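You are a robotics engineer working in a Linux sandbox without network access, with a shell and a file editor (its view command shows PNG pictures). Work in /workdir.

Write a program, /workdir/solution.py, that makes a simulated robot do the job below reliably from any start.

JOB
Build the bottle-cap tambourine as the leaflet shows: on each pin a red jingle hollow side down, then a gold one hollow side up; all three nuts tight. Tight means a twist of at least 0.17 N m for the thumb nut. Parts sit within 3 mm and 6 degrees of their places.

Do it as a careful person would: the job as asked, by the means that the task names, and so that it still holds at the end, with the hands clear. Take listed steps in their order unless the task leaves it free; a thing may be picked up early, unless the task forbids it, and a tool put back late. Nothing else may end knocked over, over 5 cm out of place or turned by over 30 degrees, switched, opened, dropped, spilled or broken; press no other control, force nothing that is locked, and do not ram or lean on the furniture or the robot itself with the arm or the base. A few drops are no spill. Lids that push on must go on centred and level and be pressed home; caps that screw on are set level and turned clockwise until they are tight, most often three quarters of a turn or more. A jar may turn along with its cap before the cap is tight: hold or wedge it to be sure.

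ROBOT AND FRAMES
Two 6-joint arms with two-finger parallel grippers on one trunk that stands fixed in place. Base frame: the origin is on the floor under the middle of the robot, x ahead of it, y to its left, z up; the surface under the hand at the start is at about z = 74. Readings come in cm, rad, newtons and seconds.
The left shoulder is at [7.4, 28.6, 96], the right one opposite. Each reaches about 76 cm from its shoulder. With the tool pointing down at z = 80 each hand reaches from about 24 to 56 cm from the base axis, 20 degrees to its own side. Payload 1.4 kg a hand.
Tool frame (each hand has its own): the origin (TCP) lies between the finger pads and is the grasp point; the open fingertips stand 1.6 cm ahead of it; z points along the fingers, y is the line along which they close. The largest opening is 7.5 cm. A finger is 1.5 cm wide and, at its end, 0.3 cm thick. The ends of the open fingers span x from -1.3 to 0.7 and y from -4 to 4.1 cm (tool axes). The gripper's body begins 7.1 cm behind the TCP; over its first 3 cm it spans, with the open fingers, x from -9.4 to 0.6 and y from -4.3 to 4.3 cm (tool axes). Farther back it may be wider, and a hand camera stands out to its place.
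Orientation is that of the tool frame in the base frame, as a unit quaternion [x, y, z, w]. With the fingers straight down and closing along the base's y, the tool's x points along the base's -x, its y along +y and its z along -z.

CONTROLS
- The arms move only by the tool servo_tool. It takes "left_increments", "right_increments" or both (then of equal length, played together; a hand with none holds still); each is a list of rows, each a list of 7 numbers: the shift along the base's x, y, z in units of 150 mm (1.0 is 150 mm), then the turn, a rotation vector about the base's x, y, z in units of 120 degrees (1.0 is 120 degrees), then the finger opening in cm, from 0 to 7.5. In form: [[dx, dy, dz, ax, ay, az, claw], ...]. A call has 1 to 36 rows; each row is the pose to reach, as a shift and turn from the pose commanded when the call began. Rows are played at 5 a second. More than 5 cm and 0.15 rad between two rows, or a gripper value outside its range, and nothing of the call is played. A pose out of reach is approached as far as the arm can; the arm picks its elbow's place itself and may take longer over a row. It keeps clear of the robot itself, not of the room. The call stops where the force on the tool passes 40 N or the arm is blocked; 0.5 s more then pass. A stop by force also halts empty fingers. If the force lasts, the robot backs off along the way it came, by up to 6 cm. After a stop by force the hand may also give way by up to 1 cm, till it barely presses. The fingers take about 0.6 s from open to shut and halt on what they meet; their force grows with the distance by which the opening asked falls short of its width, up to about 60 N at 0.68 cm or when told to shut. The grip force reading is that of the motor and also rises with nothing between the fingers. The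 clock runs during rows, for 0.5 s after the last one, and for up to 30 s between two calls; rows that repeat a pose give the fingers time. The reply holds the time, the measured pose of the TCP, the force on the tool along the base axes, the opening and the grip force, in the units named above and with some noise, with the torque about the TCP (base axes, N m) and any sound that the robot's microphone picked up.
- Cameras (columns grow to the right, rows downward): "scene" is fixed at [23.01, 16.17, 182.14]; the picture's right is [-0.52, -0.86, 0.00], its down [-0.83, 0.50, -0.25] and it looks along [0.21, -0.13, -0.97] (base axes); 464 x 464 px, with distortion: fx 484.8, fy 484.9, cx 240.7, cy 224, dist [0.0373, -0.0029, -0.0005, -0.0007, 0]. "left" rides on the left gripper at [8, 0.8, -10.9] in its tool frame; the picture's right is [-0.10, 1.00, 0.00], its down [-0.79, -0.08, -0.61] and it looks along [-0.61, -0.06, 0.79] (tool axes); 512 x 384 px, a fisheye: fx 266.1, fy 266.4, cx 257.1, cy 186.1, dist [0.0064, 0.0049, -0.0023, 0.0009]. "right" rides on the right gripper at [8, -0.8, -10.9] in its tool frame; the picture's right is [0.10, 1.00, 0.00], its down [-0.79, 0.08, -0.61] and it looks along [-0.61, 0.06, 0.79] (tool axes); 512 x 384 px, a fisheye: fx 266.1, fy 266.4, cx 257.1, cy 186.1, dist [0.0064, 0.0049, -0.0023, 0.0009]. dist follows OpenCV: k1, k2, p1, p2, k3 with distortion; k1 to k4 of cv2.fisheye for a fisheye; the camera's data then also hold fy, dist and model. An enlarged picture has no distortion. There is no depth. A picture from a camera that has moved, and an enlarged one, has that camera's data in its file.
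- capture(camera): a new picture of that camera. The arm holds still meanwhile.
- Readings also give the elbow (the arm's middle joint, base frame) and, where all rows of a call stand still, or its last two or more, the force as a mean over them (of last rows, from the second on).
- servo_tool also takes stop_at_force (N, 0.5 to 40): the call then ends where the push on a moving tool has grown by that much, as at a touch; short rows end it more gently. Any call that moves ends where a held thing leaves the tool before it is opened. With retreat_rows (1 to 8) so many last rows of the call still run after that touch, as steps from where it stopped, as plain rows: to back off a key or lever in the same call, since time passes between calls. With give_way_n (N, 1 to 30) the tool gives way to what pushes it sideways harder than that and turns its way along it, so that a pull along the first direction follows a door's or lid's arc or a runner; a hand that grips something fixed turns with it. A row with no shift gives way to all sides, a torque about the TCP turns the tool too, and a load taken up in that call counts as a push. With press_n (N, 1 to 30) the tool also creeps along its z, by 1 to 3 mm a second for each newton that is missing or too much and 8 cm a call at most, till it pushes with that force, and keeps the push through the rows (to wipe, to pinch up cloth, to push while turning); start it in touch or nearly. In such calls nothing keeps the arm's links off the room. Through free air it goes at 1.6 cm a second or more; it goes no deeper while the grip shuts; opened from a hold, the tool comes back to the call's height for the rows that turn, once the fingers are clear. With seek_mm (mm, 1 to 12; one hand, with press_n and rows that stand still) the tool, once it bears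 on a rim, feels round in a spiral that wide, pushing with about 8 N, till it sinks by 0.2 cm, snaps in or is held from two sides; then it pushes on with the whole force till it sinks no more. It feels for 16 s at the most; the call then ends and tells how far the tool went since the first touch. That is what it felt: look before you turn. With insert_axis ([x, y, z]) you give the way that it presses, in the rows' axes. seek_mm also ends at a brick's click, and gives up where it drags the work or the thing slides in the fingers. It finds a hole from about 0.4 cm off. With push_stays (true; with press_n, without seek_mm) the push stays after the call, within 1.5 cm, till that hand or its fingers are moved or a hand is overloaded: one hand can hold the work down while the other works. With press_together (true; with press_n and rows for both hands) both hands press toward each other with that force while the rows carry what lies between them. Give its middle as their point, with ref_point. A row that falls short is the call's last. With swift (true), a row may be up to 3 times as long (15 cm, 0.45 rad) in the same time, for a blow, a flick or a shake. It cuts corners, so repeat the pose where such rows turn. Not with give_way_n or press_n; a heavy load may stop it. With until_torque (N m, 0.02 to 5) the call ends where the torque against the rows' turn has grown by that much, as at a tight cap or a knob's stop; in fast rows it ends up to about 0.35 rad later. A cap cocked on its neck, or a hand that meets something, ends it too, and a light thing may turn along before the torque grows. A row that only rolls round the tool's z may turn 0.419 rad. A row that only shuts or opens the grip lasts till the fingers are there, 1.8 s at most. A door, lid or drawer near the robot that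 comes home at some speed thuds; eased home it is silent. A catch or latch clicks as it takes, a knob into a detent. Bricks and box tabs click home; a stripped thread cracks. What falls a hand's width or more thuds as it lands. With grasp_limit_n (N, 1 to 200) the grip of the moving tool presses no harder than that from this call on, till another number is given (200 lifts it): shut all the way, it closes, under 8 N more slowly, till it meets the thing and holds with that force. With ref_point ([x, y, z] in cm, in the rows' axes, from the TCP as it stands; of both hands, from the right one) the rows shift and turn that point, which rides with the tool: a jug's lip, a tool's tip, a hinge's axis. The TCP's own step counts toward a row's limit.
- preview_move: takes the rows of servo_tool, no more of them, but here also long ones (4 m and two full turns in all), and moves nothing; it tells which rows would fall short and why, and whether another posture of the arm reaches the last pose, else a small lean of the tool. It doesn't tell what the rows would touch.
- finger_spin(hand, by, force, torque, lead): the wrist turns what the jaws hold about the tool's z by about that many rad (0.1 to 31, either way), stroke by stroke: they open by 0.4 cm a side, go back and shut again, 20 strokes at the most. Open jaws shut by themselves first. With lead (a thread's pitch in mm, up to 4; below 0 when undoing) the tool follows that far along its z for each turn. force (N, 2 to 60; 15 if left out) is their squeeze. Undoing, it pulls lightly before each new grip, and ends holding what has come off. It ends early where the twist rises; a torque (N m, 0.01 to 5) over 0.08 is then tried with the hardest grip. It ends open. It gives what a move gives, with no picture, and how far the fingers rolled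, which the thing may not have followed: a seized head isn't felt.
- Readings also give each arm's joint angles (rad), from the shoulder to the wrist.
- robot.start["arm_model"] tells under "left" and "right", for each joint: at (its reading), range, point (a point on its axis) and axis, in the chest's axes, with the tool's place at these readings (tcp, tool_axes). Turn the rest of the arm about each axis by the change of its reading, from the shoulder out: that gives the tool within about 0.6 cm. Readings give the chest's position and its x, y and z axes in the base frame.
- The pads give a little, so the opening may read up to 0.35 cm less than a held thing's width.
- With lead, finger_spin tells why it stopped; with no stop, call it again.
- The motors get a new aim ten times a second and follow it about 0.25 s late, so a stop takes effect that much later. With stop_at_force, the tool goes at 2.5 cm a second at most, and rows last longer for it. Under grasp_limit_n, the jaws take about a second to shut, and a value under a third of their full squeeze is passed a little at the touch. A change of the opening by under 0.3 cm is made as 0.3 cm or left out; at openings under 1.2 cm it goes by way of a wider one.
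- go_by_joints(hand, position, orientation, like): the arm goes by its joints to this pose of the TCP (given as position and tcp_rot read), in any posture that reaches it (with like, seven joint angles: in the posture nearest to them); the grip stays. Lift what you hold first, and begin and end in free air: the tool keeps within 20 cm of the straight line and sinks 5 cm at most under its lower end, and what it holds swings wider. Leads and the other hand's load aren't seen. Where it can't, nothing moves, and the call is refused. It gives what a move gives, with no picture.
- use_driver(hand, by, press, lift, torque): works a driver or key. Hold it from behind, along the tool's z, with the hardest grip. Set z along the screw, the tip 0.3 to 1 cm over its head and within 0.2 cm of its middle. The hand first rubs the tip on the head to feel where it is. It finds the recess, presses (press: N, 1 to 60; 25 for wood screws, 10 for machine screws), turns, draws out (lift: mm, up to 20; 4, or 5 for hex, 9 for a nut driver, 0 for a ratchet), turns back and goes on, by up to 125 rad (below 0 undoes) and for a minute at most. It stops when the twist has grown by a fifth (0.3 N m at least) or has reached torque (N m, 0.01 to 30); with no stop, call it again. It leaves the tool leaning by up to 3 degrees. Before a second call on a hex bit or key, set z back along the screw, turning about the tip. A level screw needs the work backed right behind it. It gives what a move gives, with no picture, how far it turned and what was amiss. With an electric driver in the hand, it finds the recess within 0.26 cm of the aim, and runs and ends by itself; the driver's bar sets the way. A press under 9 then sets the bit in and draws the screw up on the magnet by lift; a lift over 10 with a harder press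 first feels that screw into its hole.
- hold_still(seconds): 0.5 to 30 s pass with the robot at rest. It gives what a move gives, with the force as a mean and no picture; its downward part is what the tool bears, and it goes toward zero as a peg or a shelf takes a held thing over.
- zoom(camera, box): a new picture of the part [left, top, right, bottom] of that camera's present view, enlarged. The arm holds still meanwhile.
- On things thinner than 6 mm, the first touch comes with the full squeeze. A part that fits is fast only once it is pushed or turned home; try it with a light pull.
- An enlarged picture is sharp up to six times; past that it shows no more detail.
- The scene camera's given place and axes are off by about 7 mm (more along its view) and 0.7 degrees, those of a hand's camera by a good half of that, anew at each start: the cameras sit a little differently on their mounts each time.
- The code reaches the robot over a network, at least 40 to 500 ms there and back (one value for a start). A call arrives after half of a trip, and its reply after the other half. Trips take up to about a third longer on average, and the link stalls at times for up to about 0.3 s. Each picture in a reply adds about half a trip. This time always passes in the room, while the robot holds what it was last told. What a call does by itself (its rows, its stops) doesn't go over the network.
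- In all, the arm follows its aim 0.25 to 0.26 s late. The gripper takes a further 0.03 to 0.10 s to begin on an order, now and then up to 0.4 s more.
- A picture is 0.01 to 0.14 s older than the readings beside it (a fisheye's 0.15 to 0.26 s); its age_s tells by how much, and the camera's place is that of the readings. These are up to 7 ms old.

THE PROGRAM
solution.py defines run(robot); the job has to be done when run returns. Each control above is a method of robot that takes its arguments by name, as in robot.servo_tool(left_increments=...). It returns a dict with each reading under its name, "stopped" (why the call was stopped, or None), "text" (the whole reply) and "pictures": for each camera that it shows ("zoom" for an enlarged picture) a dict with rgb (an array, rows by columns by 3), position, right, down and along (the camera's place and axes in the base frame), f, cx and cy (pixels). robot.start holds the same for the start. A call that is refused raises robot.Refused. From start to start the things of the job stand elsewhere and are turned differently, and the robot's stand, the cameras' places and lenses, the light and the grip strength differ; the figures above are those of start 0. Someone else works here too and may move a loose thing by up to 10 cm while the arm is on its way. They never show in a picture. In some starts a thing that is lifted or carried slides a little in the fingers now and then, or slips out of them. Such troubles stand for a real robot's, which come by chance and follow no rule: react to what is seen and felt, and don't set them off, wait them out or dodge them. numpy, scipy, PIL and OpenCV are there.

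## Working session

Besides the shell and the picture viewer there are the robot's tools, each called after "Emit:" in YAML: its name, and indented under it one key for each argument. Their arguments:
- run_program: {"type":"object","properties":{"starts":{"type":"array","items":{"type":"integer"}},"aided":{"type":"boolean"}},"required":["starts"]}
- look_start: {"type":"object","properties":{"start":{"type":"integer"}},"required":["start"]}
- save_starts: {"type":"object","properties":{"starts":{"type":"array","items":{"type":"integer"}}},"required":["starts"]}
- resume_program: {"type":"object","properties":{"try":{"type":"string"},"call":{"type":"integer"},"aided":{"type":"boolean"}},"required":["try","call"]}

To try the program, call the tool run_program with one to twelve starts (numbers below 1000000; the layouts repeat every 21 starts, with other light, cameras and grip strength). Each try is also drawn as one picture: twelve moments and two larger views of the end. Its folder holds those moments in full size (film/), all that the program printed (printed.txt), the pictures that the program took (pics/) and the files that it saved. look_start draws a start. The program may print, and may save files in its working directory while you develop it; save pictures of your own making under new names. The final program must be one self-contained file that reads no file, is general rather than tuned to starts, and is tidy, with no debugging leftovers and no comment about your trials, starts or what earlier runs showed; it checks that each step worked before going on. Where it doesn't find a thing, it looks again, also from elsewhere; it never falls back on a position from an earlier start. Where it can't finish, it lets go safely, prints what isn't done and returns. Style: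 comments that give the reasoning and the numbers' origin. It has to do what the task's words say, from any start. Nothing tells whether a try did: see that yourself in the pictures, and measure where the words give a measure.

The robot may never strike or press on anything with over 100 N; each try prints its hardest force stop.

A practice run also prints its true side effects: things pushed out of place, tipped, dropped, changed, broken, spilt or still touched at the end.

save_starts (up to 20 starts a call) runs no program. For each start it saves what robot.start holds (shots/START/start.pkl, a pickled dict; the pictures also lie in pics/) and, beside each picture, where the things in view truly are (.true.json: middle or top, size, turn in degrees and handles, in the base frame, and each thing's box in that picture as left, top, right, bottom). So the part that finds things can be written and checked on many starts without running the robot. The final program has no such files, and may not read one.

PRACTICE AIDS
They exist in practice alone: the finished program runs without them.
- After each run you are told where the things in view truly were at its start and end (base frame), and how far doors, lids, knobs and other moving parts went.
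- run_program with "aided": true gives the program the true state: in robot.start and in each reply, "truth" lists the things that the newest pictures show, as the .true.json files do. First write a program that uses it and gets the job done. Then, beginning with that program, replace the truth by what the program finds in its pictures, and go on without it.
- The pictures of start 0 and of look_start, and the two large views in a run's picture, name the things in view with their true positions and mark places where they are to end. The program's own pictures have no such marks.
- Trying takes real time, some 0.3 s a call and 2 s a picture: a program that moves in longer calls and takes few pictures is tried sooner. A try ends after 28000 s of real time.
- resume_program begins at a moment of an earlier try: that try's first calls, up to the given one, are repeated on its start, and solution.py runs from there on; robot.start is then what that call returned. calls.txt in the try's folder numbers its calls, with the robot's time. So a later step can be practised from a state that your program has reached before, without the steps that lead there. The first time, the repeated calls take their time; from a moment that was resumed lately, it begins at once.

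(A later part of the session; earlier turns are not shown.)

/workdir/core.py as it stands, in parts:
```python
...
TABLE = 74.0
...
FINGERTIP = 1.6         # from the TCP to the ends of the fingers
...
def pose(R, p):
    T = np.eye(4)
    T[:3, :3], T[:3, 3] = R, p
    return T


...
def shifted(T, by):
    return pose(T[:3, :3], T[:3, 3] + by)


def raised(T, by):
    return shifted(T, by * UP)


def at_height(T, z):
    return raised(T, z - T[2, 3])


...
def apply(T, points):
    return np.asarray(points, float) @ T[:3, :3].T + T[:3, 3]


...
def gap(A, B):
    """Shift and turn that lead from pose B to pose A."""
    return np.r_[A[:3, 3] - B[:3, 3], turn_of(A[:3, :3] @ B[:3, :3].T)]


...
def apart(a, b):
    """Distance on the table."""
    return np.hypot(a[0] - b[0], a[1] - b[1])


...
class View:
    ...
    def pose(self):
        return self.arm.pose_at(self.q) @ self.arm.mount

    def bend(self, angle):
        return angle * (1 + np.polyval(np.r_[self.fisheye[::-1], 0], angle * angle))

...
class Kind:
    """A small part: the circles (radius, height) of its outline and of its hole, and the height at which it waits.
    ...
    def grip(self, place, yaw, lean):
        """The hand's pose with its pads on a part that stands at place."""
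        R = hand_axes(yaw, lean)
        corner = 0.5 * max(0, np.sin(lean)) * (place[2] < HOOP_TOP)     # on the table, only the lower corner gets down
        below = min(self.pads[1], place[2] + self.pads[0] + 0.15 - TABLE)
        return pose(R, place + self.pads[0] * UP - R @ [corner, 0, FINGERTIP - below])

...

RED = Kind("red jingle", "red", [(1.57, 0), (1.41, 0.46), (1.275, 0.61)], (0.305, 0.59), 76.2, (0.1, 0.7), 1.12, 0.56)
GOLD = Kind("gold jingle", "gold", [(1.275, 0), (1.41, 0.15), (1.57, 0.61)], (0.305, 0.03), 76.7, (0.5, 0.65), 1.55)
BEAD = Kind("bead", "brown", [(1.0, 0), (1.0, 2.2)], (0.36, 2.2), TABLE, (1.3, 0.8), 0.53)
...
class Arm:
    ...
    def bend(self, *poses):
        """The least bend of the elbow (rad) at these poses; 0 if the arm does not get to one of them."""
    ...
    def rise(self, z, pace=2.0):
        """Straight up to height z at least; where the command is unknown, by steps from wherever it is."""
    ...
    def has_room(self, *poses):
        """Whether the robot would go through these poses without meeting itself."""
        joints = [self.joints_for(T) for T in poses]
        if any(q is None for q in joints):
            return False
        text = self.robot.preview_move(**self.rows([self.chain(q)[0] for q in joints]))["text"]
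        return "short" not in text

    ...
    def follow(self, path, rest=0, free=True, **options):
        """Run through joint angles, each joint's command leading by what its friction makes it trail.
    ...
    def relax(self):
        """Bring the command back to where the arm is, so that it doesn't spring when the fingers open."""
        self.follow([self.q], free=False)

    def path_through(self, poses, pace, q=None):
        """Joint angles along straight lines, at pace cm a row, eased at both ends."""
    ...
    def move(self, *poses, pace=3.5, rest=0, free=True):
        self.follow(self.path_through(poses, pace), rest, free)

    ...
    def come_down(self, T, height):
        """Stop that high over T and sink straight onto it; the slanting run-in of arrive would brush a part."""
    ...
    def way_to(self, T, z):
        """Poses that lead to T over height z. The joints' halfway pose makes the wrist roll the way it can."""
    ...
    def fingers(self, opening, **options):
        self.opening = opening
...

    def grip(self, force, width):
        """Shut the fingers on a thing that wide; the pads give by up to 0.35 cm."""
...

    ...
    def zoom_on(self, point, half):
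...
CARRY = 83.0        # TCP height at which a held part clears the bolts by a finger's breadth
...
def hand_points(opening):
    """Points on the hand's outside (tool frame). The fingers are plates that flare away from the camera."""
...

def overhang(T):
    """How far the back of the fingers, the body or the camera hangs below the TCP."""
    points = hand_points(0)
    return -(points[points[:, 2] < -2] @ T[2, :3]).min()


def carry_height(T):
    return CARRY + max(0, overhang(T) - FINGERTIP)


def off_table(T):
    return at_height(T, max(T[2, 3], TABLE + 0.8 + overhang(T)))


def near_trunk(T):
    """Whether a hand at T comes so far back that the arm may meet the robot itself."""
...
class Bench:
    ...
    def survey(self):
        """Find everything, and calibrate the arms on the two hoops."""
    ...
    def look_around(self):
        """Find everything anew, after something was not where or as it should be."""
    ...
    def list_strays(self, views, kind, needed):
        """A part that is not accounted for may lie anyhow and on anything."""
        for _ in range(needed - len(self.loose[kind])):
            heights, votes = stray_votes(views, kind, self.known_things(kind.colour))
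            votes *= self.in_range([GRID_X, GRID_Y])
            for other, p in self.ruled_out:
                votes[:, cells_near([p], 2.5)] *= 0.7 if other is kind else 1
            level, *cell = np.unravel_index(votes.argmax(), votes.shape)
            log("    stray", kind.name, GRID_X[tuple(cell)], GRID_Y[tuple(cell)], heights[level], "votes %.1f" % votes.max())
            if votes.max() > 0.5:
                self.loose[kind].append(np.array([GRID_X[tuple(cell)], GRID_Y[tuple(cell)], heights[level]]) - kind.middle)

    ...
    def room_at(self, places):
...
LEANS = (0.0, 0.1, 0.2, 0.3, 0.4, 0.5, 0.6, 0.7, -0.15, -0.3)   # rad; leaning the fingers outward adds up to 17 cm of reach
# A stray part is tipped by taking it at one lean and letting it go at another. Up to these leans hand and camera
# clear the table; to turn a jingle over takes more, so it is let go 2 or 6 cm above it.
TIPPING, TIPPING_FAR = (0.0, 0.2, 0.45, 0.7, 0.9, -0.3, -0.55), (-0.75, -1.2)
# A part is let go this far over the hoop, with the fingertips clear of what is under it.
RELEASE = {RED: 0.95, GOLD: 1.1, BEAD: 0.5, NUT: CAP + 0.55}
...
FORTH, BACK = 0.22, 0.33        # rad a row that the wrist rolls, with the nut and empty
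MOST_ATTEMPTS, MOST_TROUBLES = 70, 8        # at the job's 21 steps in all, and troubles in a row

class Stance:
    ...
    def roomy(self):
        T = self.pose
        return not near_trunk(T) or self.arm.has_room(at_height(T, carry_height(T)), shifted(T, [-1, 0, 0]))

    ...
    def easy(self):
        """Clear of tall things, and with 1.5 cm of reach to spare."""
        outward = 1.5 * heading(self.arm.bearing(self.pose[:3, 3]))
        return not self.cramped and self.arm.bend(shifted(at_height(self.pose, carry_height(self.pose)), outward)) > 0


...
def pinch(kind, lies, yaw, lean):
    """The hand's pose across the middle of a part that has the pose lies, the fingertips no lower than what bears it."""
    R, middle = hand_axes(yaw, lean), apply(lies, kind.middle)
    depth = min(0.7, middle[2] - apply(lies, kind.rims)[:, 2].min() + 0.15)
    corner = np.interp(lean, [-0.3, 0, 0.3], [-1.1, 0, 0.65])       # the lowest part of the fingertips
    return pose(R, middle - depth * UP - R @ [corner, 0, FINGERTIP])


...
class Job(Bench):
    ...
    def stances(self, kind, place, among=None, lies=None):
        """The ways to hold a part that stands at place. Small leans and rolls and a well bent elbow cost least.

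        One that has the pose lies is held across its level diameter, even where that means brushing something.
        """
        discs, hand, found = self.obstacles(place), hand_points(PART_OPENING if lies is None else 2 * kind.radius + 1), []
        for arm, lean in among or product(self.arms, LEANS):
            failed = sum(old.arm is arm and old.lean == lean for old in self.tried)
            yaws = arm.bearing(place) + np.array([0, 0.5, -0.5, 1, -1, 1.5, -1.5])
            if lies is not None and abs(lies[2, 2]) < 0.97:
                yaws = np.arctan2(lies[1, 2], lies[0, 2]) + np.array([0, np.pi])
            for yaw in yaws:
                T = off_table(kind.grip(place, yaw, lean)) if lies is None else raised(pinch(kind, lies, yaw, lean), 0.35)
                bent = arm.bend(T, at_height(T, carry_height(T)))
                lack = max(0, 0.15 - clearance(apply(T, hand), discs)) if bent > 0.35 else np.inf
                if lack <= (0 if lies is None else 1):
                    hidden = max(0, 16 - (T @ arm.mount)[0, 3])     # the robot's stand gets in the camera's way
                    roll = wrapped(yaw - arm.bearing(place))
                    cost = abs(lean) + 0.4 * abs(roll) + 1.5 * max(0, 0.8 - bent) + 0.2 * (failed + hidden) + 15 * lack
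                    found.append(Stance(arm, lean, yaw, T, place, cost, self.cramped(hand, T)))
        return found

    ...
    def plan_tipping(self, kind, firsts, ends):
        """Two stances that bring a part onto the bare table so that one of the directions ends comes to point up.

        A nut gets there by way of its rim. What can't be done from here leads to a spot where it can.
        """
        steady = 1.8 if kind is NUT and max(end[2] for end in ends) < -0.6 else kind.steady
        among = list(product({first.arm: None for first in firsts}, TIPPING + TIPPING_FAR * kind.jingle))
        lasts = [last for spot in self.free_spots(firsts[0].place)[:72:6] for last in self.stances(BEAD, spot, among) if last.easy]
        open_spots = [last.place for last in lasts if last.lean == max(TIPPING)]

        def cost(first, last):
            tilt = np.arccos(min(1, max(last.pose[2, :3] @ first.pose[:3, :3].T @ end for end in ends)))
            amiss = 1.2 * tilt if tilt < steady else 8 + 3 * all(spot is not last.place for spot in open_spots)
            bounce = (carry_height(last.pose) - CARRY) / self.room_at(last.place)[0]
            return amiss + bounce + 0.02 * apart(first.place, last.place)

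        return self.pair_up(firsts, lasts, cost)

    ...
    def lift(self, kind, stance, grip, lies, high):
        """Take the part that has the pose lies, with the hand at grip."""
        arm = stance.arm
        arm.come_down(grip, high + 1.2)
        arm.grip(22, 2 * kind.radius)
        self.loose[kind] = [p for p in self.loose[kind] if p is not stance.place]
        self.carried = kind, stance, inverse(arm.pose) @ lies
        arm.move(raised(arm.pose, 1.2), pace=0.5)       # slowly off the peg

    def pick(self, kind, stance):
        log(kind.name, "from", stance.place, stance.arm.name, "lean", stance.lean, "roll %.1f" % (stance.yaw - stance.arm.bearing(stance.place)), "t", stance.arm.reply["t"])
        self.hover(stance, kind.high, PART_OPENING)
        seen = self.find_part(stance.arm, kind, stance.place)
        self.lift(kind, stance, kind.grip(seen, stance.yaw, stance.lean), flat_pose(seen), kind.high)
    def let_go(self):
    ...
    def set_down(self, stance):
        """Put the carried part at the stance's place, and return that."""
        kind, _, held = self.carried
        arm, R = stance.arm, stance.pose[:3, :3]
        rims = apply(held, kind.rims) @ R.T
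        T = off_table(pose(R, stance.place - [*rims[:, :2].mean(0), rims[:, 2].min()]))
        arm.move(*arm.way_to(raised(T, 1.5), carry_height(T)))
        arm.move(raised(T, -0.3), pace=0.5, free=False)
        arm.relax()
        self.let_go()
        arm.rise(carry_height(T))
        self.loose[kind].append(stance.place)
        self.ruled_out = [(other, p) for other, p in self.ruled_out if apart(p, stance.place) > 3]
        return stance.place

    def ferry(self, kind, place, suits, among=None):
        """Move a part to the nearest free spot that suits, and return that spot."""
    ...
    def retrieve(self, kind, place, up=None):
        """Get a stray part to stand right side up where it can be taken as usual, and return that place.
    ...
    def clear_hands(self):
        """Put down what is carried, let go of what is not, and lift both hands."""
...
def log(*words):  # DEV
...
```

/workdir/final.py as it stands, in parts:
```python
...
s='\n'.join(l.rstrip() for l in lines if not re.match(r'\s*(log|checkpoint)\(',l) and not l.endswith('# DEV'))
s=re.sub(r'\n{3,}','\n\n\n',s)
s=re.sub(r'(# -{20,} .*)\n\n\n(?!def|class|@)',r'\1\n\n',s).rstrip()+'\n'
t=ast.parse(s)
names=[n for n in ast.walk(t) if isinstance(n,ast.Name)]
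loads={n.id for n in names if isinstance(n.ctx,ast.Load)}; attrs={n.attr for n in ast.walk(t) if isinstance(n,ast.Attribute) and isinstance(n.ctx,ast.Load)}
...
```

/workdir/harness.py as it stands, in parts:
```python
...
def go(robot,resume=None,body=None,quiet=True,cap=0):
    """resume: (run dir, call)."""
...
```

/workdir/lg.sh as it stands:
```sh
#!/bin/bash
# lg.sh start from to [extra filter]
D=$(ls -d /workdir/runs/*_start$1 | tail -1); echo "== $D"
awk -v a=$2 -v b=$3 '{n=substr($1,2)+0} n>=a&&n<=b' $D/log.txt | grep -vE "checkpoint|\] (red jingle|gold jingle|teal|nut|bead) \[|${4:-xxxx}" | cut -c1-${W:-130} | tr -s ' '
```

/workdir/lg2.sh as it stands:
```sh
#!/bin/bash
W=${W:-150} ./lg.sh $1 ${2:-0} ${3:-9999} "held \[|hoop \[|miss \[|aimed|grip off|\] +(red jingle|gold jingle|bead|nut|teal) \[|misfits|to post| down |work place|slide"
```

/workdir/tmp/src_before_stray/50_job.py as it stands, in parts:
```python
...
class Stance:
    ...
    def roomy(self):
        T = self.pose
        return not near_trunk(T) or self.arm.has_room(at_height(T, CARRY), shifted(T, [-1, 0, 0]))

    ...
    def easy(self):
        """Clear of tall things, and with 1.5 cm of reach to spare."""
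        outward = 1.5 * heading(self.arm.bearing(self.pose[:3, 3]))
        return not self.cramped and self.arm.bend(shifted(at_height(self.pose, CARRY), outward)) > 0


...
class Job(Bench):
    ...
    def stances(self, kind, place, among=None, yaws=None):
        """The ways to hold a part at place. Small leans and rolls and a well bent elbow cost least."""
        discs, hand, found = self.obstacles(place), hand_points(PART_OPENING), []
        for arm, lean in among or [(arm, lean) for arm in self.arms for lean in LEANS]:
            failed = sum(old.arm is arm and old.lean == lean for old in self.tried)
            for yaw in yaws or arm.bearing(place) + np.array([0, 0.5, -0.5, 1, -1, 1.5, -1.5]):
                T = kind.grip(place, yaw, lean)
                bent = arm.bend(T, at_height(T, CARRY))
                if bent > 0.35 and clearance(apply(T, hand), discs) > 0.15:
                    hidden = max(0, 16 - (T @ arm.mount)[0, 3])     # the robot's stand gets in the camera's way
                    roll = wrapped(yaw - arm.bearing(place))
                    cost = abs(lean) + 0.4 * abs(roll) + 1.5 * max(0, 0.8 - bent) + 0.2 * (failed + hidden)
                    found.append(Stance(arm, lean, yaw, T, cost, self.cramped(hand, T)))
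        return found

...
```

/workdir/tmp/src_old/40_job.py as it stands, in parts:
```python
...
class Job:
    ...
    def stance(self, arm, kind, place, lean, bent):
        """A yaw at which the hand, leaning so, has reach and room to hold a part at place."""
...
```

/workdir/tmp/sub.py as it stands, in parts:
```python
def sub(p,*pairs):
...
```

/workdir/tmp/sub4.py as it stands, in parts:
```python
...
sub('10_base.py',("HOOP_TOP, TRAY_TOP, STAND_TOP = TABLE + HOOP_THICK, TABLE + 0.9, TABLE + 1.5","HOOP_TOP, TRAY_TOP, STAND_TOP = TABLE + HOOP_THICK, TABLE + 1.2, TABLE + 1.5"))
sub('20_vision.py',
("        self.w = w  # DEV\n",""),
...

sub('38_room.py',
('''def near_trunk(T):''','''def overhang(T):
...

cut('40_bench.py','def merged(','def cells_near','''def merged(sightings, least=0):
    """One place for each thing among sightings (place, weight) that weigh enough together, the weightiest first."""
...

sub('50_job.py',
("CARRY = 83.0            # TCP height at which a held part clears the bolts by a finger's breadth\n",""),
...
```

```bash
cd /workdir && ./lg2.sh 205 | sed 's/ jingle//' | cut -c1-125 | grep -vE "again|width (3.0|2.9)" | head -75; ./lg2.sh 206 | sed 's/ jingle//' | cut -c1-125 | grep -vE "again|width (3.0|2.9)"
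```

```text
== /workdir/runs/033_start205
[48] width 3.51 28.2
[53] OK after 0 t 43.3 107.3
[53] red from [ 46.47 -35.34 76.2 ] right lean 0.0 roll 0.0 t 107.3
[55] found red 1 [ 0.25 -0.06 -0.02] share 0.97
[60] DROPPED red row 9 of 11 [ 47.97 -14.32 82.28]
[95] stray red 48.5 -17.0 74.8 votes 6.7
[103] examined red 4 voted [ 49. -17. 74.8] fit [ 48.53 -17.09 74.86] axis [-0.15 0.34 -0.93] share 0.58
[104] tip left lean 0.9 -0.75 roll -0.3 1.5 cost 1.0 1.4 [37.5 12.5 74. ] t 153.7
[109] ARM stopped in row 1 (left hand): the held thing left the tool; the commanded pose is now the measured one []
[109] TROUBLE stopped in row 1 (left hand): the held thing left the tool; the commanded pose is now the measured one 
[148] stray red 51.0 -19.0 74.3 votes 7.7
[156] examined red 4 voted [ 51. -19.5 74.3] fit [ 50.94 -19.14 74.35] axis [ 0.02 -0. -1. ] share 0.48
[156] tip right lean 0.2 0.0 roll 0.0 0.0 cost 0.2 0.2 [ 40. -22.5 74. ] t 322.7
[176] examined red 4 voted [ 40. -22.5 74.3] fit [ 39.81 -22.66 74.33] axis [ 0.02 0.01 -1. ] share 0.64
[176] tip right lean 0.0 0.0 roll 0.0 0.0 cost 0.2 0.2 [ 40. -22.5 74. ] t 372.9
[196] examined red 4 voted [ 39.5 -22.5 74.8] fit [ 39.93 -22.5 74.36] axis [ 0.02 0.01 -1. ] share 0.65
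[196] tip right lean -0.3 -0.3 roll 0.0 0.0 cost 0.3 0.3 [ 40. -22.5 74. ] t 421.4
[201] width 0.0 43.9
[201] TROUBLE the right fingers shut at 0.0 cm instead of 3.1 
[236] stray red 48.0 -19.5 74.3 votes 6.5
[244] examined red 4 voted [ 48. -19.5 74.8] fit [ 48.25 -19.16 74.23] axis [-0.01 -0.03 -1. ] share 0.59
[244] tip right lean 0.0 0.0 roll 0.0 0.0 cost 0.4 0.4 [ 40. -22.5 74. ] t 527.0
[264] examined red 4 voted [ 40. -22.5 74.3] fit [ 39.82 -22.67 74.26] axis [-0.02 -0.03 -1. ] share 0.49
[264] tip right lean 0.2 0.2 roll 0.0 0.0 cost 0.4 0.4 [ 40. -22.5 74. ] t 581.4
[284] examined red 4 voted [ 40. -22.5 74.8] fit [ 39.81 -22.34 74.35] axis [ 0.03 0.01 -1. ] share 0.65
[284] tip right lean 0.45 0.45 roll 0.0 0.0 cost 0.5 0.5 [ 40. -22.5 74. ] t 633.5
[305] examined red 4 voted [ 40. -22.5 74.3] fit [ 39.99 -22.47 74.34] axis [ 0.03 0.01 -1. ] share 0.57
[305] tip right lean -0.3 -0.3 roll 0.0 0.0 cost 0.5 0.5 [ 40. -22.5 74. ] t 687.6
[325] examined red 4 voted [ 39.5 -22.5 74.8] fit [ 39.74 -22.5 74.4 ] axis [ 0.03 0. -1. ] share 0.58
[325] tip right lean 0.0 0.0 roll 0.0 0.0 cost 0.6 0.6 [ 40. -22.5 74. ] t 739.6
[345] examined red 4 voted [ 39.5 -22.5 74.8] fit [ 39.89 -22.45 74.23] axis [ 0.03 0.04 -1. ] share 0.52
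[345] tip right lean 0.2 0.2 roll 0.0 0.0 cost 0.6 0.6 [ 40. -22.5 74. ] t 791.0
[357] TROUBLE no hand can set up the red at [ 40. -22.] 
[392] stray red 39.5 -22.5 74.3 votes 5.6
[401] examined red 4 voted [ 40. -22.5 74.3] fit [ 39.97 -22.37 74.28] axis [-0.01 -0.05 -1. ] share 0.58
[401] tip right lean 0.45 0.45 roll 0.0 0.0 cost 0.7 0.7 [ 40. -22.5 74. ] t 903.1
[422] examined red 4 voted [ 40. -22.5 74.3] fit [ 39.94 -22.41 74.26] axis [-0. -0.02 -1. ] share 0.48
[423] tip left lean 0.7 0.7 roll 0.0 0.0 cost 0.7 0.7 [ 40. -22.5 74. ] t 849.3
[445] examined red 4 voted [ 40. -23. 74.3] fit [ 40.07 -22.84 74.36] axis [-0.03 -0.02 -1. ] share 0.52
[445] tip right lean 0.7 0.7 roll 0.0 0.0 cost 0.7 0.7 [ 40. -22.5 74. ] t 1015.1
[466] examined red 4 voted [ 41. -22. 74.3] fit [ 40.79 -22.23 74.37] axis [ 0.01 0.02 -1. ] share 0.58
[466] tip right lean -0.3 -0.3 roll 0.0 0.0 cost 0.7 0.7 [ 40. -22.5 74. ] t 1067.3
[486] examined red 4 voted [ 40. -22.5 74.8] fit [ 39.9 -22.43 74.4 ] axis [ 0.04 0.01 -1. ] share 0.59
[486] tip right lean 0.0 0.0 roll 0.0 0.0 cost 0.8 0.8 [ 40. -22.5 74. ] t 1117.1
[506] examined red 4 voted [ 39.5 -22.5 74.8] fit [ 39.77 -22.46 74.38] axis [ 0.01 0.04 -1. ] share 0.70
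[506] tip right lean 0.2 0.2 roll 0.0 0.0 cost 0.8 0.8 [ 40. -22.5 74. ] t 1165.8
[518] TROUBLE no hand can set up the red at [ 40. -22.] 
[518] GAVE UP
[518] gold from [ 52.06 -35.68 76.7 ] right lean 0.1 roll 0.0 t 1201.4
[520] found gold 1 [ 0.23 0.03 -0.01] share 0.77
[525] DROPPED gold row 4 of 11 [ 51.22 -27.68 83. ]
[560] stray red 39.5 -22.5 74.8 votes 6.0
[560] stray gold 53.5 -30.0 76.3 votes 1.4
[568] examined gold 4 voted [ 53.5 -29.5 76.8] fit [ 52.56 -30.41 76.93] axis [-0.02 0.01 1. ] share 0.42
[568] gold from [ 52.56 -30.41 76.63] right lean 0.1 roll 0.5 t 1298.6
[570] found gold 0 [ 0.02 -0.05 -0.01] share 0.72
[584] found gold 1 [-0.24 -0.17 -0.42] share 0.73
[584] OK after 0 t 1243.9 1332.5
[585] bead from [37.95 31.77 74. ] left lean 0.5 roll 0.0 t 1243.9
[587] found bead 1 [-0.25 -0.09 0.07] share 0.91
[591] width 1.92 17.4
[593] DROPPED bead row 7 of 19 [47.48 21.72 83. ]
[627] stray red 39.5 -22.5 74.3 votes 5.7
[627] stray gold 50.5 -32.5 75.8 votes 4.9
[628] bead from [56.18 6.42 74. ] left lean 0.5 roll 0.0 t 1379.6
[630] found bead 1 [-0.12 -0.3 -0.09] share 0.94
[633] width 1.89 22.0
[650] found bead 1 [-0.09 0.14 -0.05] share 0.90
[650] OK after 0 t 1464.7 1424.0
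[651] nut from [ 39.34 -36.07 74. ] right lean 0.0 roll 0.0 t 1424.0
[653] found nut 1 [ 0.09 -0.03 -0.08] share 0.81
[656] width 2.34 18.9
[658] DROPPED nut row 9 of 12 [ 41.48 -16.46 83.93]
[693] stray red 39.5 -22.5 74.3 votes 5.7
== /workdir/runs/033_start206
[48] width 3.52 29.4
[53] OK after 0 t 110.9 93.3
[54] red from [ 45.77 -34.46 76.2 ] right lean 0.0 roll 0.0 t 93.3
[56] found red 1 [ 0.16 -0.11 -0.23] share 0.97
[61] DROPPED red row 12 of 18 [36.89 -4.44 83. ]
[96] stray red 36.0 -22.5 74.3 votes 5.1
[106] examined red 4 voted [ 36. -22.5 74.3] fit [ 35.93 -22.12 74.36] axis [ 0.03 -0. -1. ] share 0.47
[106] tip right lean 0.0 0.0 roll 0.0 0.0 cost 0.2 0.2 [ 35. -22.5 74. ] t 217.2
[125] examined red 3 voted [ 35. -22.5 74.8] fit [ 34.98 -22.45 74.18] axis [ 0.08 0.03 -1. ] share 0.46
[125] tip right lean 0.2 0.2 roll 0.0 0.0 cost 0.2 0.2 [ 35. -22.5 74. ] t 271.9
[145] examined red 3 voted [ 34.5 -22.5 74.8] fit [ 34.79 -22.49 74.17] axis [ 0.05 0.03 -1. ] share 0.52
[145] tip right lean -0.3 -0.3 roll 0.0 0.0 cost 0.3 0.3 [ 35. -22.5 74. ] t 325.9
[164] examined red 3 voted [ 35. -22.5 74.3] fit [ 35.2 -22.41 74.19] axis [ 0.03 0.03 -1. ] share 0.49
[164] tip right lean 0.0 0.0 roll 0.0 0.0 cost 0.4 0.4 [ 35. -22.5 74. ] t 379.8
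[183] examined red 3 voted [ 35. -22.5 74.8] fit [ 35.01 -22.51 74.13] axis [ 0.07 0.04 -1. ] share 0.49
[183] tip right lean 0.2 0.2 roll 0.0 0.0 cost 0.4 0.4 [ 35. -22.5 74. ] t 431.3
[203] examined red 3 voted [ 34.5 -22.5 74.8] fit [ 34.91 -22.52 74.07] axis [ 0.02 0.04 -1. ] share 0.49
[205] tip right lean 0.45 0.45 roll 0.0 0.0 cost 0.5 0.5 [ 35. -22.5 74. ] t 484.8
[217] TROUBLE no hand can set up the red at [ 35. -22.] 
[252] stray red 35.0 -22.5 74.3 votes 5.2
[260] examined red 3 voted [ 35. -22.5 74.8] fit [ 35.13 -22.41 74.29] axis [-0.06 -0.01 -1. ] share 0.49
[261] tip left lean 0.9 -1.2 roll 0.0 1.5 cost 0.9 1.8 [30. 37.5 74. ] t 551.8
[282] examined red 3 voted [27. 42. 78.3] fit [26.92 42.47 78.79] axis [ 0.23 -0.49 0.84] share 0.25
[282] TROUBLE no red lies at [30. 38.] 
[315] stray red 27.5 46.0 75.3 votes 3.7
[318] TROUBLE no hand can look at the red at [28. 46.] 
[351] stray red 27.5 46.0 75.3 votes 2.2
[351] red from [ 44.73 -13.89 76.2 ] right lean 0.1 roll 0.0 t 806.5
[353] found red 1 [ 0.17 0.38 -0.08] share 0.93
[369] found red 1 [-0.01 0.03 -0.01] share 0.77
[369] OK after 3 t 769.8 843.3
[369] gold from [ 50.25 -13.54 76.7 ] right lean 0.1 roll 0.0 t 843.3
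[371] found gold 1 [ 0.16 0.28 -0.17] share 0.77
[376] DROPPED gold row 6 of 12 [40.59 -2.52 83. ]
[411] stray red 27.5 46.0 74.8 votes 2.3
[411] stray gold 43.5 -6.0 75.3 votes 7.7
[420] examined gold 4 voted [44. -5.5 75.3] fit [43.81 -5.74 75.23] axis [-0.02 -0. 1. ] share 0.48
[420] gold from [43.81 -5.74 74.92] right lean 0.0 roll 0.0 t 945.7
[422] found gold 1 [-0.17 -0.14 -0.15] share 0.90
[425] width 3.3 18.2
[425] TROUBLE the right fingers shut at 3.3 cm instead of 3.1 
[461] stray red 27.5 46.0 75.3 votes 2.5
[461] stray gold 44.0 -6.0 74.8 votes 4.3
[461] gold from [ 50.58 -18.6 76.7 ] right lean 0.0 roll 0.0 t 1029.7
[463] found gold 1 [ 0.1 0.09 -0.24] share 0.72
[478] found gold 1 [ 0.07 0.16 -0.04] share 0.81
[478] OK after 1 t 992.3 1066.2
[480] bead from [29.93 22.5 74. ] left lean 0.0 roll 0.0 t 992.3
[482] found bead 1 [-0.04 -0.02 0.07] share 0.88
[485] width 1.89 19.4
[487] DROPPED bead row 6 of 10 [37.83 13.84 83. ]
[521] stray red 27.5 46.0 75.3 votes 2.2
[521] stray gold 44.0 -6.0 74.8 votes 4.8
[522] bead from [35.42 17.3 74. ] left lean 0.1 roll 0.0 t 1114.2
[524] found bead 1 [-0. 0.08 0.07] share 0.87
[527] width 1.86 18.0
[538] found bead 1 [ 0.05 -0.07 -0.03] share 0.85
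[538] OK after 0 t 1189.7 1159.2
[539] nut from [ 58.43 -38.68 74. ] right lean 0.3 roll 0.0 t 1159.2
[541] found nut 1 [ 0.21 -0.07 -0.38] share 0.88
[544] width 2.4 17.1
[546] DROPPED nut row 13 of 17 [48.3 -8.96 83.87]
[582] stray red 27.5 46.0 74.8 votes 2.3
[582] stray gold 48.0 -7.0 74.3 votes 5.6
[582] stray nut 43.5 -5.5 75.3 votes 7.9
[591] examined nut 4 voted [43.5 -5.5 75.8] fit [43.48 -5.71 75.54] axis [0.02 0.02 1. ] share 0.17
[591] TROUBLE no nut lies at [44. -6.] 
[625] stray red 27.5 46.0 75.3 votes 2.6
[625] stray gold 47.5 -7.5 74.3 votes 4.8
[625] stray nut 43.5 -6.0 74.8 votes 4.3
[634] examined nut 4 voted [43.5 -5.5 75.8] fit [43.79 -5.72 75.37] axis [0.02 0.02 1. ] share 0.18
[634] TROUBLE no nut lies at [44. -6.] 
[668] stray red 27.5 46.0 75.3 votes 2.1
[668] stray gold 48.0 -7.0 74.3 votes 6.2
[668] stray nut 44.0 -6.0 74.8 votes 3.4
[677] examined nut 4 voted [43.5 -5.5 75.8] fit [43.52 -5.7 75.51] axis [0.01 0.03 1. ] share 0.20
[677] TROUBLE no nut lies at [44. -6.] 
[711] stray red 27.5 46.0 74.8 votes 2.3
[711] stray gold 48.0 -7.0 74.3 votes 6.3
[711] stray nut 42.5 -3.0 77.3 votes 3.3
[720] examined nut 4 voted [44. -5.5 75.3] fit [43.59 -5.65 75.55] axis [ 0. -0.04 1. ] share 0.18
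[720] TROUBLE no nut lies at [42. -3.] 
[720] GAVE UP
[720] red from [ 45.6 -23.96 76.2 ] right lean 0.3 roll 0.0 t 1548.1
[722] found red 1 [-0.24 -0.07 -0.07] share 0.95
[727] DROPPED red row 12 of 15 [45.98 6.16 83. ]
[762] stray red 47.0 3.0 74.8 votes 7.2
[762] stray red 27.5 46.0 75.3 votes 2.6
[762] stray gold 48.0 -7.0 74.3 votes 4.7
[762] stray nut 42.0 -8.0 77.3 votes 2.3
[771] examined red 4 voted [47.5 3. 74.8] fit [47.24 3.18 75.29] axis [-0.01 0.01 1. ] share 0.50
[771] tip left lean 0.2 0.0 roll 0.0 0.0 cost 0.2 0.0 [47.5 17.5 74. ] t 1657.8
[790] examined red 4 voted [47. 18. 74.3] fit [47.19 17.88 74.32] axis [-0.01 -0.04 1. ] share 0.47
[790] red from [47.19 17.88 74. ] left lean 0.0 roll 0.0 t 1715.1
[792] found red 1 [-0.14 0.02 -0.03] share 0.88
[806] found red 1 [ 0.08 -0.06 -0.06] share 0.84
[806] OK after 0 t 1750.1 1640.7
```

```bash
cd /workdir && rm -rf tmp/src_before_pivot && cp -r src tmp/src_before_pivot && cat > tmp/e.py <<'EOF'
from sub import sub
sub('38_room.py',('''def overhang(T):
    """How far the back of the fingers, the body or the camera hangs below the TCP."""
    points = hand_points(0)
    return -(points[points[:, 2] < -2] @ T[2, :3]).min()


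def carry_height(T):
    return CARRY + max(0, overhang(T) - FINGERTIP)


def off_table(T):
    return at_height(T, max(T[2, 3], TABLE + 0.8 + overhang(T)))


''',''))
sub('50_job.py',
('''# A stray part is tipped by taking it at one lean and letting it go at another. Up to these leans hand and camera
# clear the table; to turn a jingle over takes more, so it is let go 2 or 6 cm above it.
TIPPING, TIPPING_FAR = (0.0, 0.2, 0.45, 0.7, 0.9, -0.3, -0.55), (-0.75, -1.2)
''','''# A stray part is tipped by taking it at one lean and letting it go at another; up to these, hand and camera clear the table.
TIPPING = (0.0, 0.2, 0.45, 0.7, 0.9, -0.3, -0.55)
'''),
("self.arm.has_room(at_height(T, carry_height(T)), shifted","self.arm.has_room(at_height(T, CARRY), shifted"),
("at_height(self.pose, carry_height(self.pose))","at_height(self.pose, CARRY)"),
("T = off_table(kind.grip(place, yaw, lean)) if lies is None else raised(pinch(kind, lies, yaw, lean), 0.35)","T = kind.grip(place, yaw, lean) if lies is None else raised(pinch(kind, lies, yaw, lean), 0.55)"),
("arm.bend(T, at_height(T, carry_height(T)))","arm.bend(T, at_height(T, CARRY))"),
("""    depth = min(0.7, middle[2] - apply(lies, kind.rims)[:, 2].min() + 0.15)
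""","""    depth = min(0.8, middle[2] - apply(lies, kind.rims)[:, 2].min() + 0.35)
"""),
('''the fingertips no lower than what bears it."""''','''the fingertips down on what bears a flat one."""'''),
("""        among = list(product({first.arm: None for first in firsts}, TIPPING + TIPPING_FAR * kind.jingle))
""","""        among = list(product({first.arm: None for first in firsts}, TIPPING))
"""),
("""            amiss = 1.2 * tilt if tilt < steady else 8 + 3 * all(spot is not last.place for spot in open_spots)
            bounce = (carry_height(last.pose) - CARRY) / self.room_at(last.place)[0]
            return amiss + bounce + 0.02 * apart(first.place, last.place)
""","""            amiss = 1.2 * tilt if tilt < steady else 8 + 3 * all(spot is not last.place for spot in open_spots)
            return amiss + 0.02 * apart(first.place, last.place)
"""),
("""        arm.come_down(grip, high + 1.2)
        arm.grip(22, 2 * kind.radius)
""","""        arm.come_down(grip, high + 1.2)
        try:
            arm.grip(22, 2 * kind.radius)
        except Trouble:
            if not kind.jingle or arm.width < 2 * kind.radius or arm.lost:
                raise
            arm.fingers(arm.width + 0.8)        # they have caught the hoop under it, which is a little wider
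            arm.come_down(raised(grip, 0.45), 1.0)
            arm.grip(22, 2 * kind.radius)
"""),
('''        """Put the carried part at the stance's place, and return that."""
''','''        """Put the carried part at the stance's place, and return that.

        A jingle that comes down on its rim is dragged a little, so that it swivels between the pads and falls the right way.
        """
'''),
("""        T = off_table(pose(R, stance.place - [*rims[:, :2].mean(0), rims[:, 2].min()]))
        arm.move(*arm.way_to(raised(T, 1.5), carry_height(T)))
        arm.move(raised(T, -0.3), pace=0.5, free=False)
        arm.relax()
        self.let_go()
        arm.rise(carry_height(T))
""","""        T, axis = pose(R, stance.place - [*rims[:, :2].mean(0), rims[:, 2].min()]), R @ held[:3, 2]
        arm.move(*arm.way_to(raised(T, 1.5), CARRY))
        arm.move(raised(T, -0.3), pace=0.5, free=False)
        if kind.jingle and abs(axis[2]) < 0.6:
            pressed = raised(T, -PRESS)       # a few newtons
            log("   rim", gap(arm.pose, T)[:3], axis)
            arm.follow(arm.path_through([pressed, shifted(pressed, -DRAG * axis * [1, 1, 0])], 0.4), free=False, grasp_limit_n=SOFT)
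            log("   dragged", gap(arm.pose, T)[:3], arm.width, arm.reply[arm.name + "_force"], arm.reply[arm.name + "_grip_force"])
            arm.zoom_on(apply(arm.pose @ held, kind.middle), 60)  # DEV
        arm.relax()
        self.let_go()
        arm.rise(CARRY)
"""),
("MOST_ATTEMPTS, MOST","PRESS, DRAG, SOFT = 1.2, 2.0, 8\nMOST_ATTEMPTS, MOST"),
)
sub('20_vision.py',("76.2, (0.1, 0.7), 1.12, 0.56)","76.2, (0.1, 0.7), 1.8, 0.56)"),("76.7, (0.5, 0.65), 1.55)","76.7, (0.5, 0.65), 1.8)"))
sub('40_bench.py',('''        """A part that is not accounted for may lie anyhow and on anything."""
''','''        """A part that is not accounted for may lie anyhow and on anything.

        Print and wood get up to two votes. A faint one waits till the others, which may hide it, are used up.
        """
        least = 2.2 if self.loose[kind] else 0.5
'''),("if votes.max() > 0.5:","if votes.max() > least:"))
EOF
(cd tmp && python3 e.py) && ./build.sh && python3 final.py && cat > solution.py <<'EOF'
import sys; sys.path.insert(0,'/workdir')
import harness, core, drops, numpy as np, traceback
from core import *
def body(job):
    rng=np.random.default_rng(int(abs(job.left.q0).sum()*1e4))
    job.survey()
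    UPS=Kind("red jingle","red",GOLD.profile,GOLD.hole,76.7,GOLD.pads,1.8)
    job.loose[UPS]=[]; job.fitted[UPS]=[]
    p=min(job.loose[RED],key=lambda p:apart(p,job.right.base))
    p=job.ferry(RED,p,lambda s:job.room_at(s)[0]>6 or s[0]>36)
    kind=RED
    for i,(press,drag,soft) in enumerate([(1.2,2,8)]*2+[(1.2,2,22)]*2+[(1.8,2.5,12)]*2):
        core.PRESS,core.DRAG,core.SOFT=press,drag,soft
        job.loose[kind]=[q for q in job.loose[kind] if q is not p]
        kind=UPS if kind is RED else RED
        job.loose[kind].append(p); job.tried=[]; job.ruled_out=[]
        core.log('TEST','to hollow-up' if kind is UPS else 'to hollow-down',press,drag,soft)
        try: p=job.retrieve(kind,p)
        except Trouble as t:
            core.log('TROUBLE',t); print('Trouble',str(t)[:70]); job.clear_hands()
            job.loose[UPS]=[]; job.look_around(); kind=RED; p=job.loose[RED][-1]
def run(robot):
    harness.go(robot,body=body,cap=14)
EOF
```

```text
undefined set()
unused set()
unused attrs set()
2021 lines; longest 138 over 125: 4
```

Emit:
run_program:
  starts: [202,204,205,206]

```text
start 202: the program ran to its end; ended at 645 s after 279 calls; force stops 0; side effects: tamb red is still touched; picture: runs/034_start202/film.png
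truly, at the start (base frame, cm): pinned hoop middle [48.6, 0.6, 76.6], turned -91.0 degrees; teal hoop middle [47.6, 25.9, 75.9], turned -116.0 degrees; red jingle middle [45.4, -15.1, 76.5], turned -94.0 degrees; gold jingle middle [51.0, -15.5, 77.0], turned -94.0 degrees; red jingle middle [45.1, -20.3, 76.5], turned -71.0 degrees; gold jingle middle [50.7, -20.6, 77.0], turned -71.0 degrees; red jingle middle [44.8, -25.5, 76.5], turned -48.0 degrees; gold jingle middle [50.4, -25.8, 77.0], turned -48.0 degrees; red jingle middle [44.4, -30.7, 76.5], turned -25.0 degrees; gold jingle middle [50.0, -31.0, 77.0], turned -25.0 degrees; red jingle middle [44.1, -35.8, 76.5], turned -2.0 degrees; gold jingle middle [49.7, -36.2, 77.0], turned -2.0 degrees; spacer bead middle [31.4, 32.9, 75.1], turned -91.0 degrees; spacer bead middle [27.6, 40.6, 75.1], turned -84.0 degrees; spacer bead middle [33.6, -3.6, 75.1], turned 38.0 degrees; thumb nut middle [34.5, 9.2, 74.4], turned 88.0 degrees
truly, at the end (base frame, cm): pinned hoop middle [48.6, 0.6, 76.6], turned -91.0 degrees; teal hoop middle [47.6, 25.9, 75.9], turned -116.0 degrees; red jingle middle [45.4, -15.1, 76.5], turned -94.0 degrees; gold jingle middle [51.0, -15.5, 77.0], turned -94.0 degrees; red jingle middle [45.1, -20.3, 76.5], turned -71.0 degrees; gold jingle middle [50.7, -20.6, 77.0], turned -71.0 degrees; red jingle middle [44.8, -25.5, 76.5], turned -48.0 degrees; gold jingle middle [50.4, -25.8, 77.0], turned -48.0 degrees; red jingle middle [34.2, -40.3, 76.6], turned 78.0 degrees; gold jingle middle [50.0, -31.0, 77.0], turned -25.0 degrees; red jingle middle [44.1, -35.8, 76.5], turned -2.0 degrees; gold jingle middle [49.7, -36.2, 77.0], turned -2.0 degrees; spacer bead middle [31.4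, 32.9, 75.1], turned -91.0 degrees; spacer bead middle [27.6, 40.6, 75.1], turned -84.0 degrees; spacer bead middle [33.6, -3.6, 75.1], turned 38.0 degrees; thumb nut middle [34.5, 9.2, 74.4], turned 88.0 degrees
Trouble the right fingers meet something on their way down
Trouble the right fingers shut at 0.0 cm instead of 3.1
Trouble stopped in row 17 (right hand): the held thing left the tool; the comm
cap

start 204: the program ran to its end; ended at 705 s after 252 calls; force stops 0; side effects: none; picture: runs/034_start204/film.png
truly, at the start (base frame, cm): pinned hoop middle [55.6, -3.4, 76.6], turned 7.0 degrees; teal hoop middle [52.3, 24.1, 75.9], turned -91.0 degrees; red jingle middle [45.7, -27.7, 76.5], turned -88.0 degrees; gold jingle middle [51.3, -27.5, 77.0], turned -88.0 degrees; red jingle middle [45.9, -32.9, 76.5], turned -65.0 degrees; gold jingle middle [51.5, -32.7, 77.0], turned -65.0 degrees; red jingle middle [46.0, -38.1, 76.5], turned -42.0 degrees; gold jingle middle [51.6, -37.9, 77.0], turned -42.0 degrees; red jingle middle [46.2, -43.3, 76.5], turned -19.0 degrees; gold jingle middle [51.8, -43.1, 77.0], turned -19.0 degrees; red jingle middle [46.4, -48.5, 76.5], turned 4.0 degrees; gold jingle middle [52.0, -48.3, 77.0], turned 4.0 degrees; spacer bead middle [30.1, 15.8, 75.1], turned -116.0 degrees; spacer bead middle [36.1, -3.1, 75.1], turned 140.0 degrees; spacer bead middle [30.4, 28.5, 75.1], turned 165.0 degrees; thumb nut middle [39.2, -16.2, 74.4], turned 34.0 degrees
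truly, at the end (base frame, cm): pinned hoop middle [55.6, -3.4, 76.6], turned 7.0 degrees; teal hoop middle [52.3, 24.1, 75.9], turned -91.0 degrees; red jingle middle [51.8, -16.4, 74.3], turned 91.0 degrees; gold jingle middle [51.2, -27.5, 77.0], turned -88.0 degrees; red jingle middle [45.8, -32.9, 76.5], turned -65.0 degrees; gold jingle middle [51.4, -32.7, 77.0], turned -65.0 degrees; red jingle middle [46.0, -38.1, 76.5], turned -42.0 degrees; gold jingle middle [51.6, -37.9, 77.0], turned -42.0 degrees; red jingle middle [46.2, -43.3, 76.5], turned -19.0 degrees; gold jingle middle [51.8, -43.1, 77.0], turned -19.0 degrees; red jingle middle [46.4, -48.5, 76.5], turned 4.0 degrees; gold jingle middle [52.0, -48.3, 77.0], turned 4.0 degrees; spacer bead middle [30.1, 15.8, 75.1], turned -116.0 degrees; spacer bead middle [36.1, -3.1, 75.1], turned 140.0 degrees; spacer bead middle [30.4, 28.5, 75.1], turned 165.0 degrees; thumb nut middle [39.2, -16.2, 74.4], turned 34.0 degrees
Trouble the right fingers shut at 0.0 cm instead of 3.1
Trouble the right fingers shut at 0.0 cm instead of 3.1
Trouble the right fingers shut at 0.0 cm instead of 3.1
Trouble the right fingers shut at 0.0 cm instead of 3.1
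cap

start 205: the program ran to its end; ended at 656 s after 296 calls; force stops 0; side effects: none; picture: runs/034_start205/film.png
truly, at the start (base frame, cm): pinned hoop middle [52.6, -11.0, 76.6], turned -80.0 degrees; teal hoop middle [65.0, 21.1, 75.9], turned -98.0 degrees; red jingle middle [46.2, -31.3, 76.5], turned -95.0 degrees; gold jingle middle [51.7, -31.7, 77.0], turned -95.0 degrees; red jingle middle [45.7, -36.5, 76.5], turned -72.0 degrees; gold jingle middle [51.3, -36.9, 77.0], turned -72.0 degrees; red jingle middle [45.3, -41.7, 76.5], turned -49.0 degrees; gold jingle middle [50.9, -42.1, 77.0], turned -49.0 degrees; red jingle middle [44.9, -46.8, 76.5], turned -26.0 degrees; gold jingle middle [50.5, -47.3, 77.0], turned -26.0 degrees; red jingle middle [44.5, -52.0, 76.5], turned -3.0 degrees; gold jingle middle [50.0, -52.5, 77.0], turned -3.0 degrees; spacer bead middle [49.2, 12.0, 75.1], turned 8.0 degrees; spacer bead middle [56.6, 4.6, 75.1], turned 17.0 degrees; spacer bead middle [39.0, 30.6, 75.1], turned -43.0 degrees; thumb nut middle [71.6, -53.1, 74.4], turned 56.0 degrees
truly, at the end (base frame, cm): pinned hoop middle [53.1, -11.0, 76.6], turned -79.0 degrees; teal hoop middle [65.0, 21.1, 75.9], turned -98.0 degrees; red jingle middle [39.3, -22.2, 74.3], turned -85.0 degrees; gold jingle middle [51.7, -31.7, 77.0], turned -95.0 degrees; red jingle middle [45.7, -36.5, 76.5], turned -72.0 degrees; gold jingle middle [51.3, -36.9, 77.0], turned -72.0 degrees; red jingle middle [45.3, -41.7, 76.5], turned -49.0 degrees; gold jingle middle [50.9, -42.1, 77.0], turned -49.0 degrees; red jingle middle [44.9, -46.8, 76.5], turned -26.0 degrees; gold jingle middle [50.5, -47.3, 77.0], turned -26.0 degrees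; red jingle middle [44.5, -52.0, 76.5], turned -3.0 degrees; gold jingle middle [50.0, -52.5, 77.0], turned -3.0 degrees; spacer bead middle [49.2, 12.0, 75.1], turned 8.0 degrees; spacer bead middle [56.6, 4.6, 75.1], turned 17.0 degrees; spacer bead middle [39.0, 30.6, 75.1], turned -43.0 degrees; thumb nut middle [71.6, -53.1, 74.4], turned 56.0 degrees
Trouble the right fingers shut at 0.0 cm instead of 3.1
Trouble the right fingers shut at 3.4 cm instead of 3.1
Trouble the right fingers shut at 3.4 cm instead of 3.1
Trouble the right fingers shut at 3.4 cm instead of 3.1
Trouble the right fingers shut at 3.3 cm instead of 3.1
cap

start 206: the program ran to its end; ended at 648 s after 301 calls; force stops 0; side effects: none; picture: runs/034_start206/film.png
truly, at the start (base frame, cm): pinned hoop middle [44.7, 5.5, 76.6], turned -6.0 degrees; teal hoop middle [49.8, 34.8, 75.9], turned -75.0 degrees; red jingle middle [44.9, -14.7, 76.5], turned -88.0 degrees; gold jingle middle [50.5, -14.4, 77.0], turned -88.0 degrees; red jingle middle [45.1, -19.8, 76.5], turned -65.0 degrees; gold jingle middle [50.7, -19.6, 77.0], turned -65.0 degrees; red jingle middle [45.3, -25.0, 76.5], turned -42.0 degrees; gold jingle middle [50.9, -24.8, 77.0], turned -42.0 degrees; red jingle middle [45.5, -30.2, 76.5], turned -19.0 degrees; gold jingle middle [51.1, -30.0, 77.0], turned -19.0 degrees; red jingle middle [45.7, -35.4, 76.5], turned 4.0 degrees; gold jingle middle [51.3, -35.2, 77.0], turned 4.0 degrees; spacer bead middle [33.5, 29.6, 75.1], turned 3.0 degrees; spacer bead middle [30.8, 21.6, 75.1], turned 179.0 degrees; spacer bead middle [27.3, 26.3, 75.1], turned 147.0 degrees; thumb nut middle [58.4, -39.7, 74.4], turned 119.0 degrees
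truly, at the end (base frame, cm): pinned hoop middle [44.7, 5.5, 76.6], turned -6.0 degrees; teal hoop middle [49.8, 34.8, 75.9], turned -75.0 degrees; red jingle middle [44.9, -14.7, 76.5], turned -88.0 degrees; gold jingle middle [50.5, -14.4, 77.0], turned -88.0 degrees; red jingle middle [45.1, -19.8, 76.5], turned -65.0 degrees; gold jingle middle [50.7, -19.6, 77.0], turned -65.0 degrees; red jingle middle [45.3, -25.0, 76.5], turned -42.0 degrees; gold jingle middle [50.9, -24.8, 77.0], turned -42.0 degrees; red jingle middle [36.2, -38.5, 74.3], turned 60.0 degrees; gold jingle middle [51.1, -30.0, 77.0], turned -19.0 degrees; red jingle middle [45.7, -35.4, 76.5], turned 4.0 degrees; gold jingle middle [51.3, -35.2, 77.0], turned 4.0 degrees; spacer bead middle [33.5, 29.6, 75.1], turned 3.0 degrees; spacer bead middle [30.8, 21.6, 75.1], turned 179.0 degrees; spacer bead middle [27.3, 26.3, 75.1], turned 147.0 degrees; thumb nut middle [58.4, -39.7, 74.4], turned 119.0 degrees
Trouble stopped in row 11 (right hand): the held thing left the tool; the comm
Trouble no hand can set up the red jingle at [ 35. -38.]
cap
```

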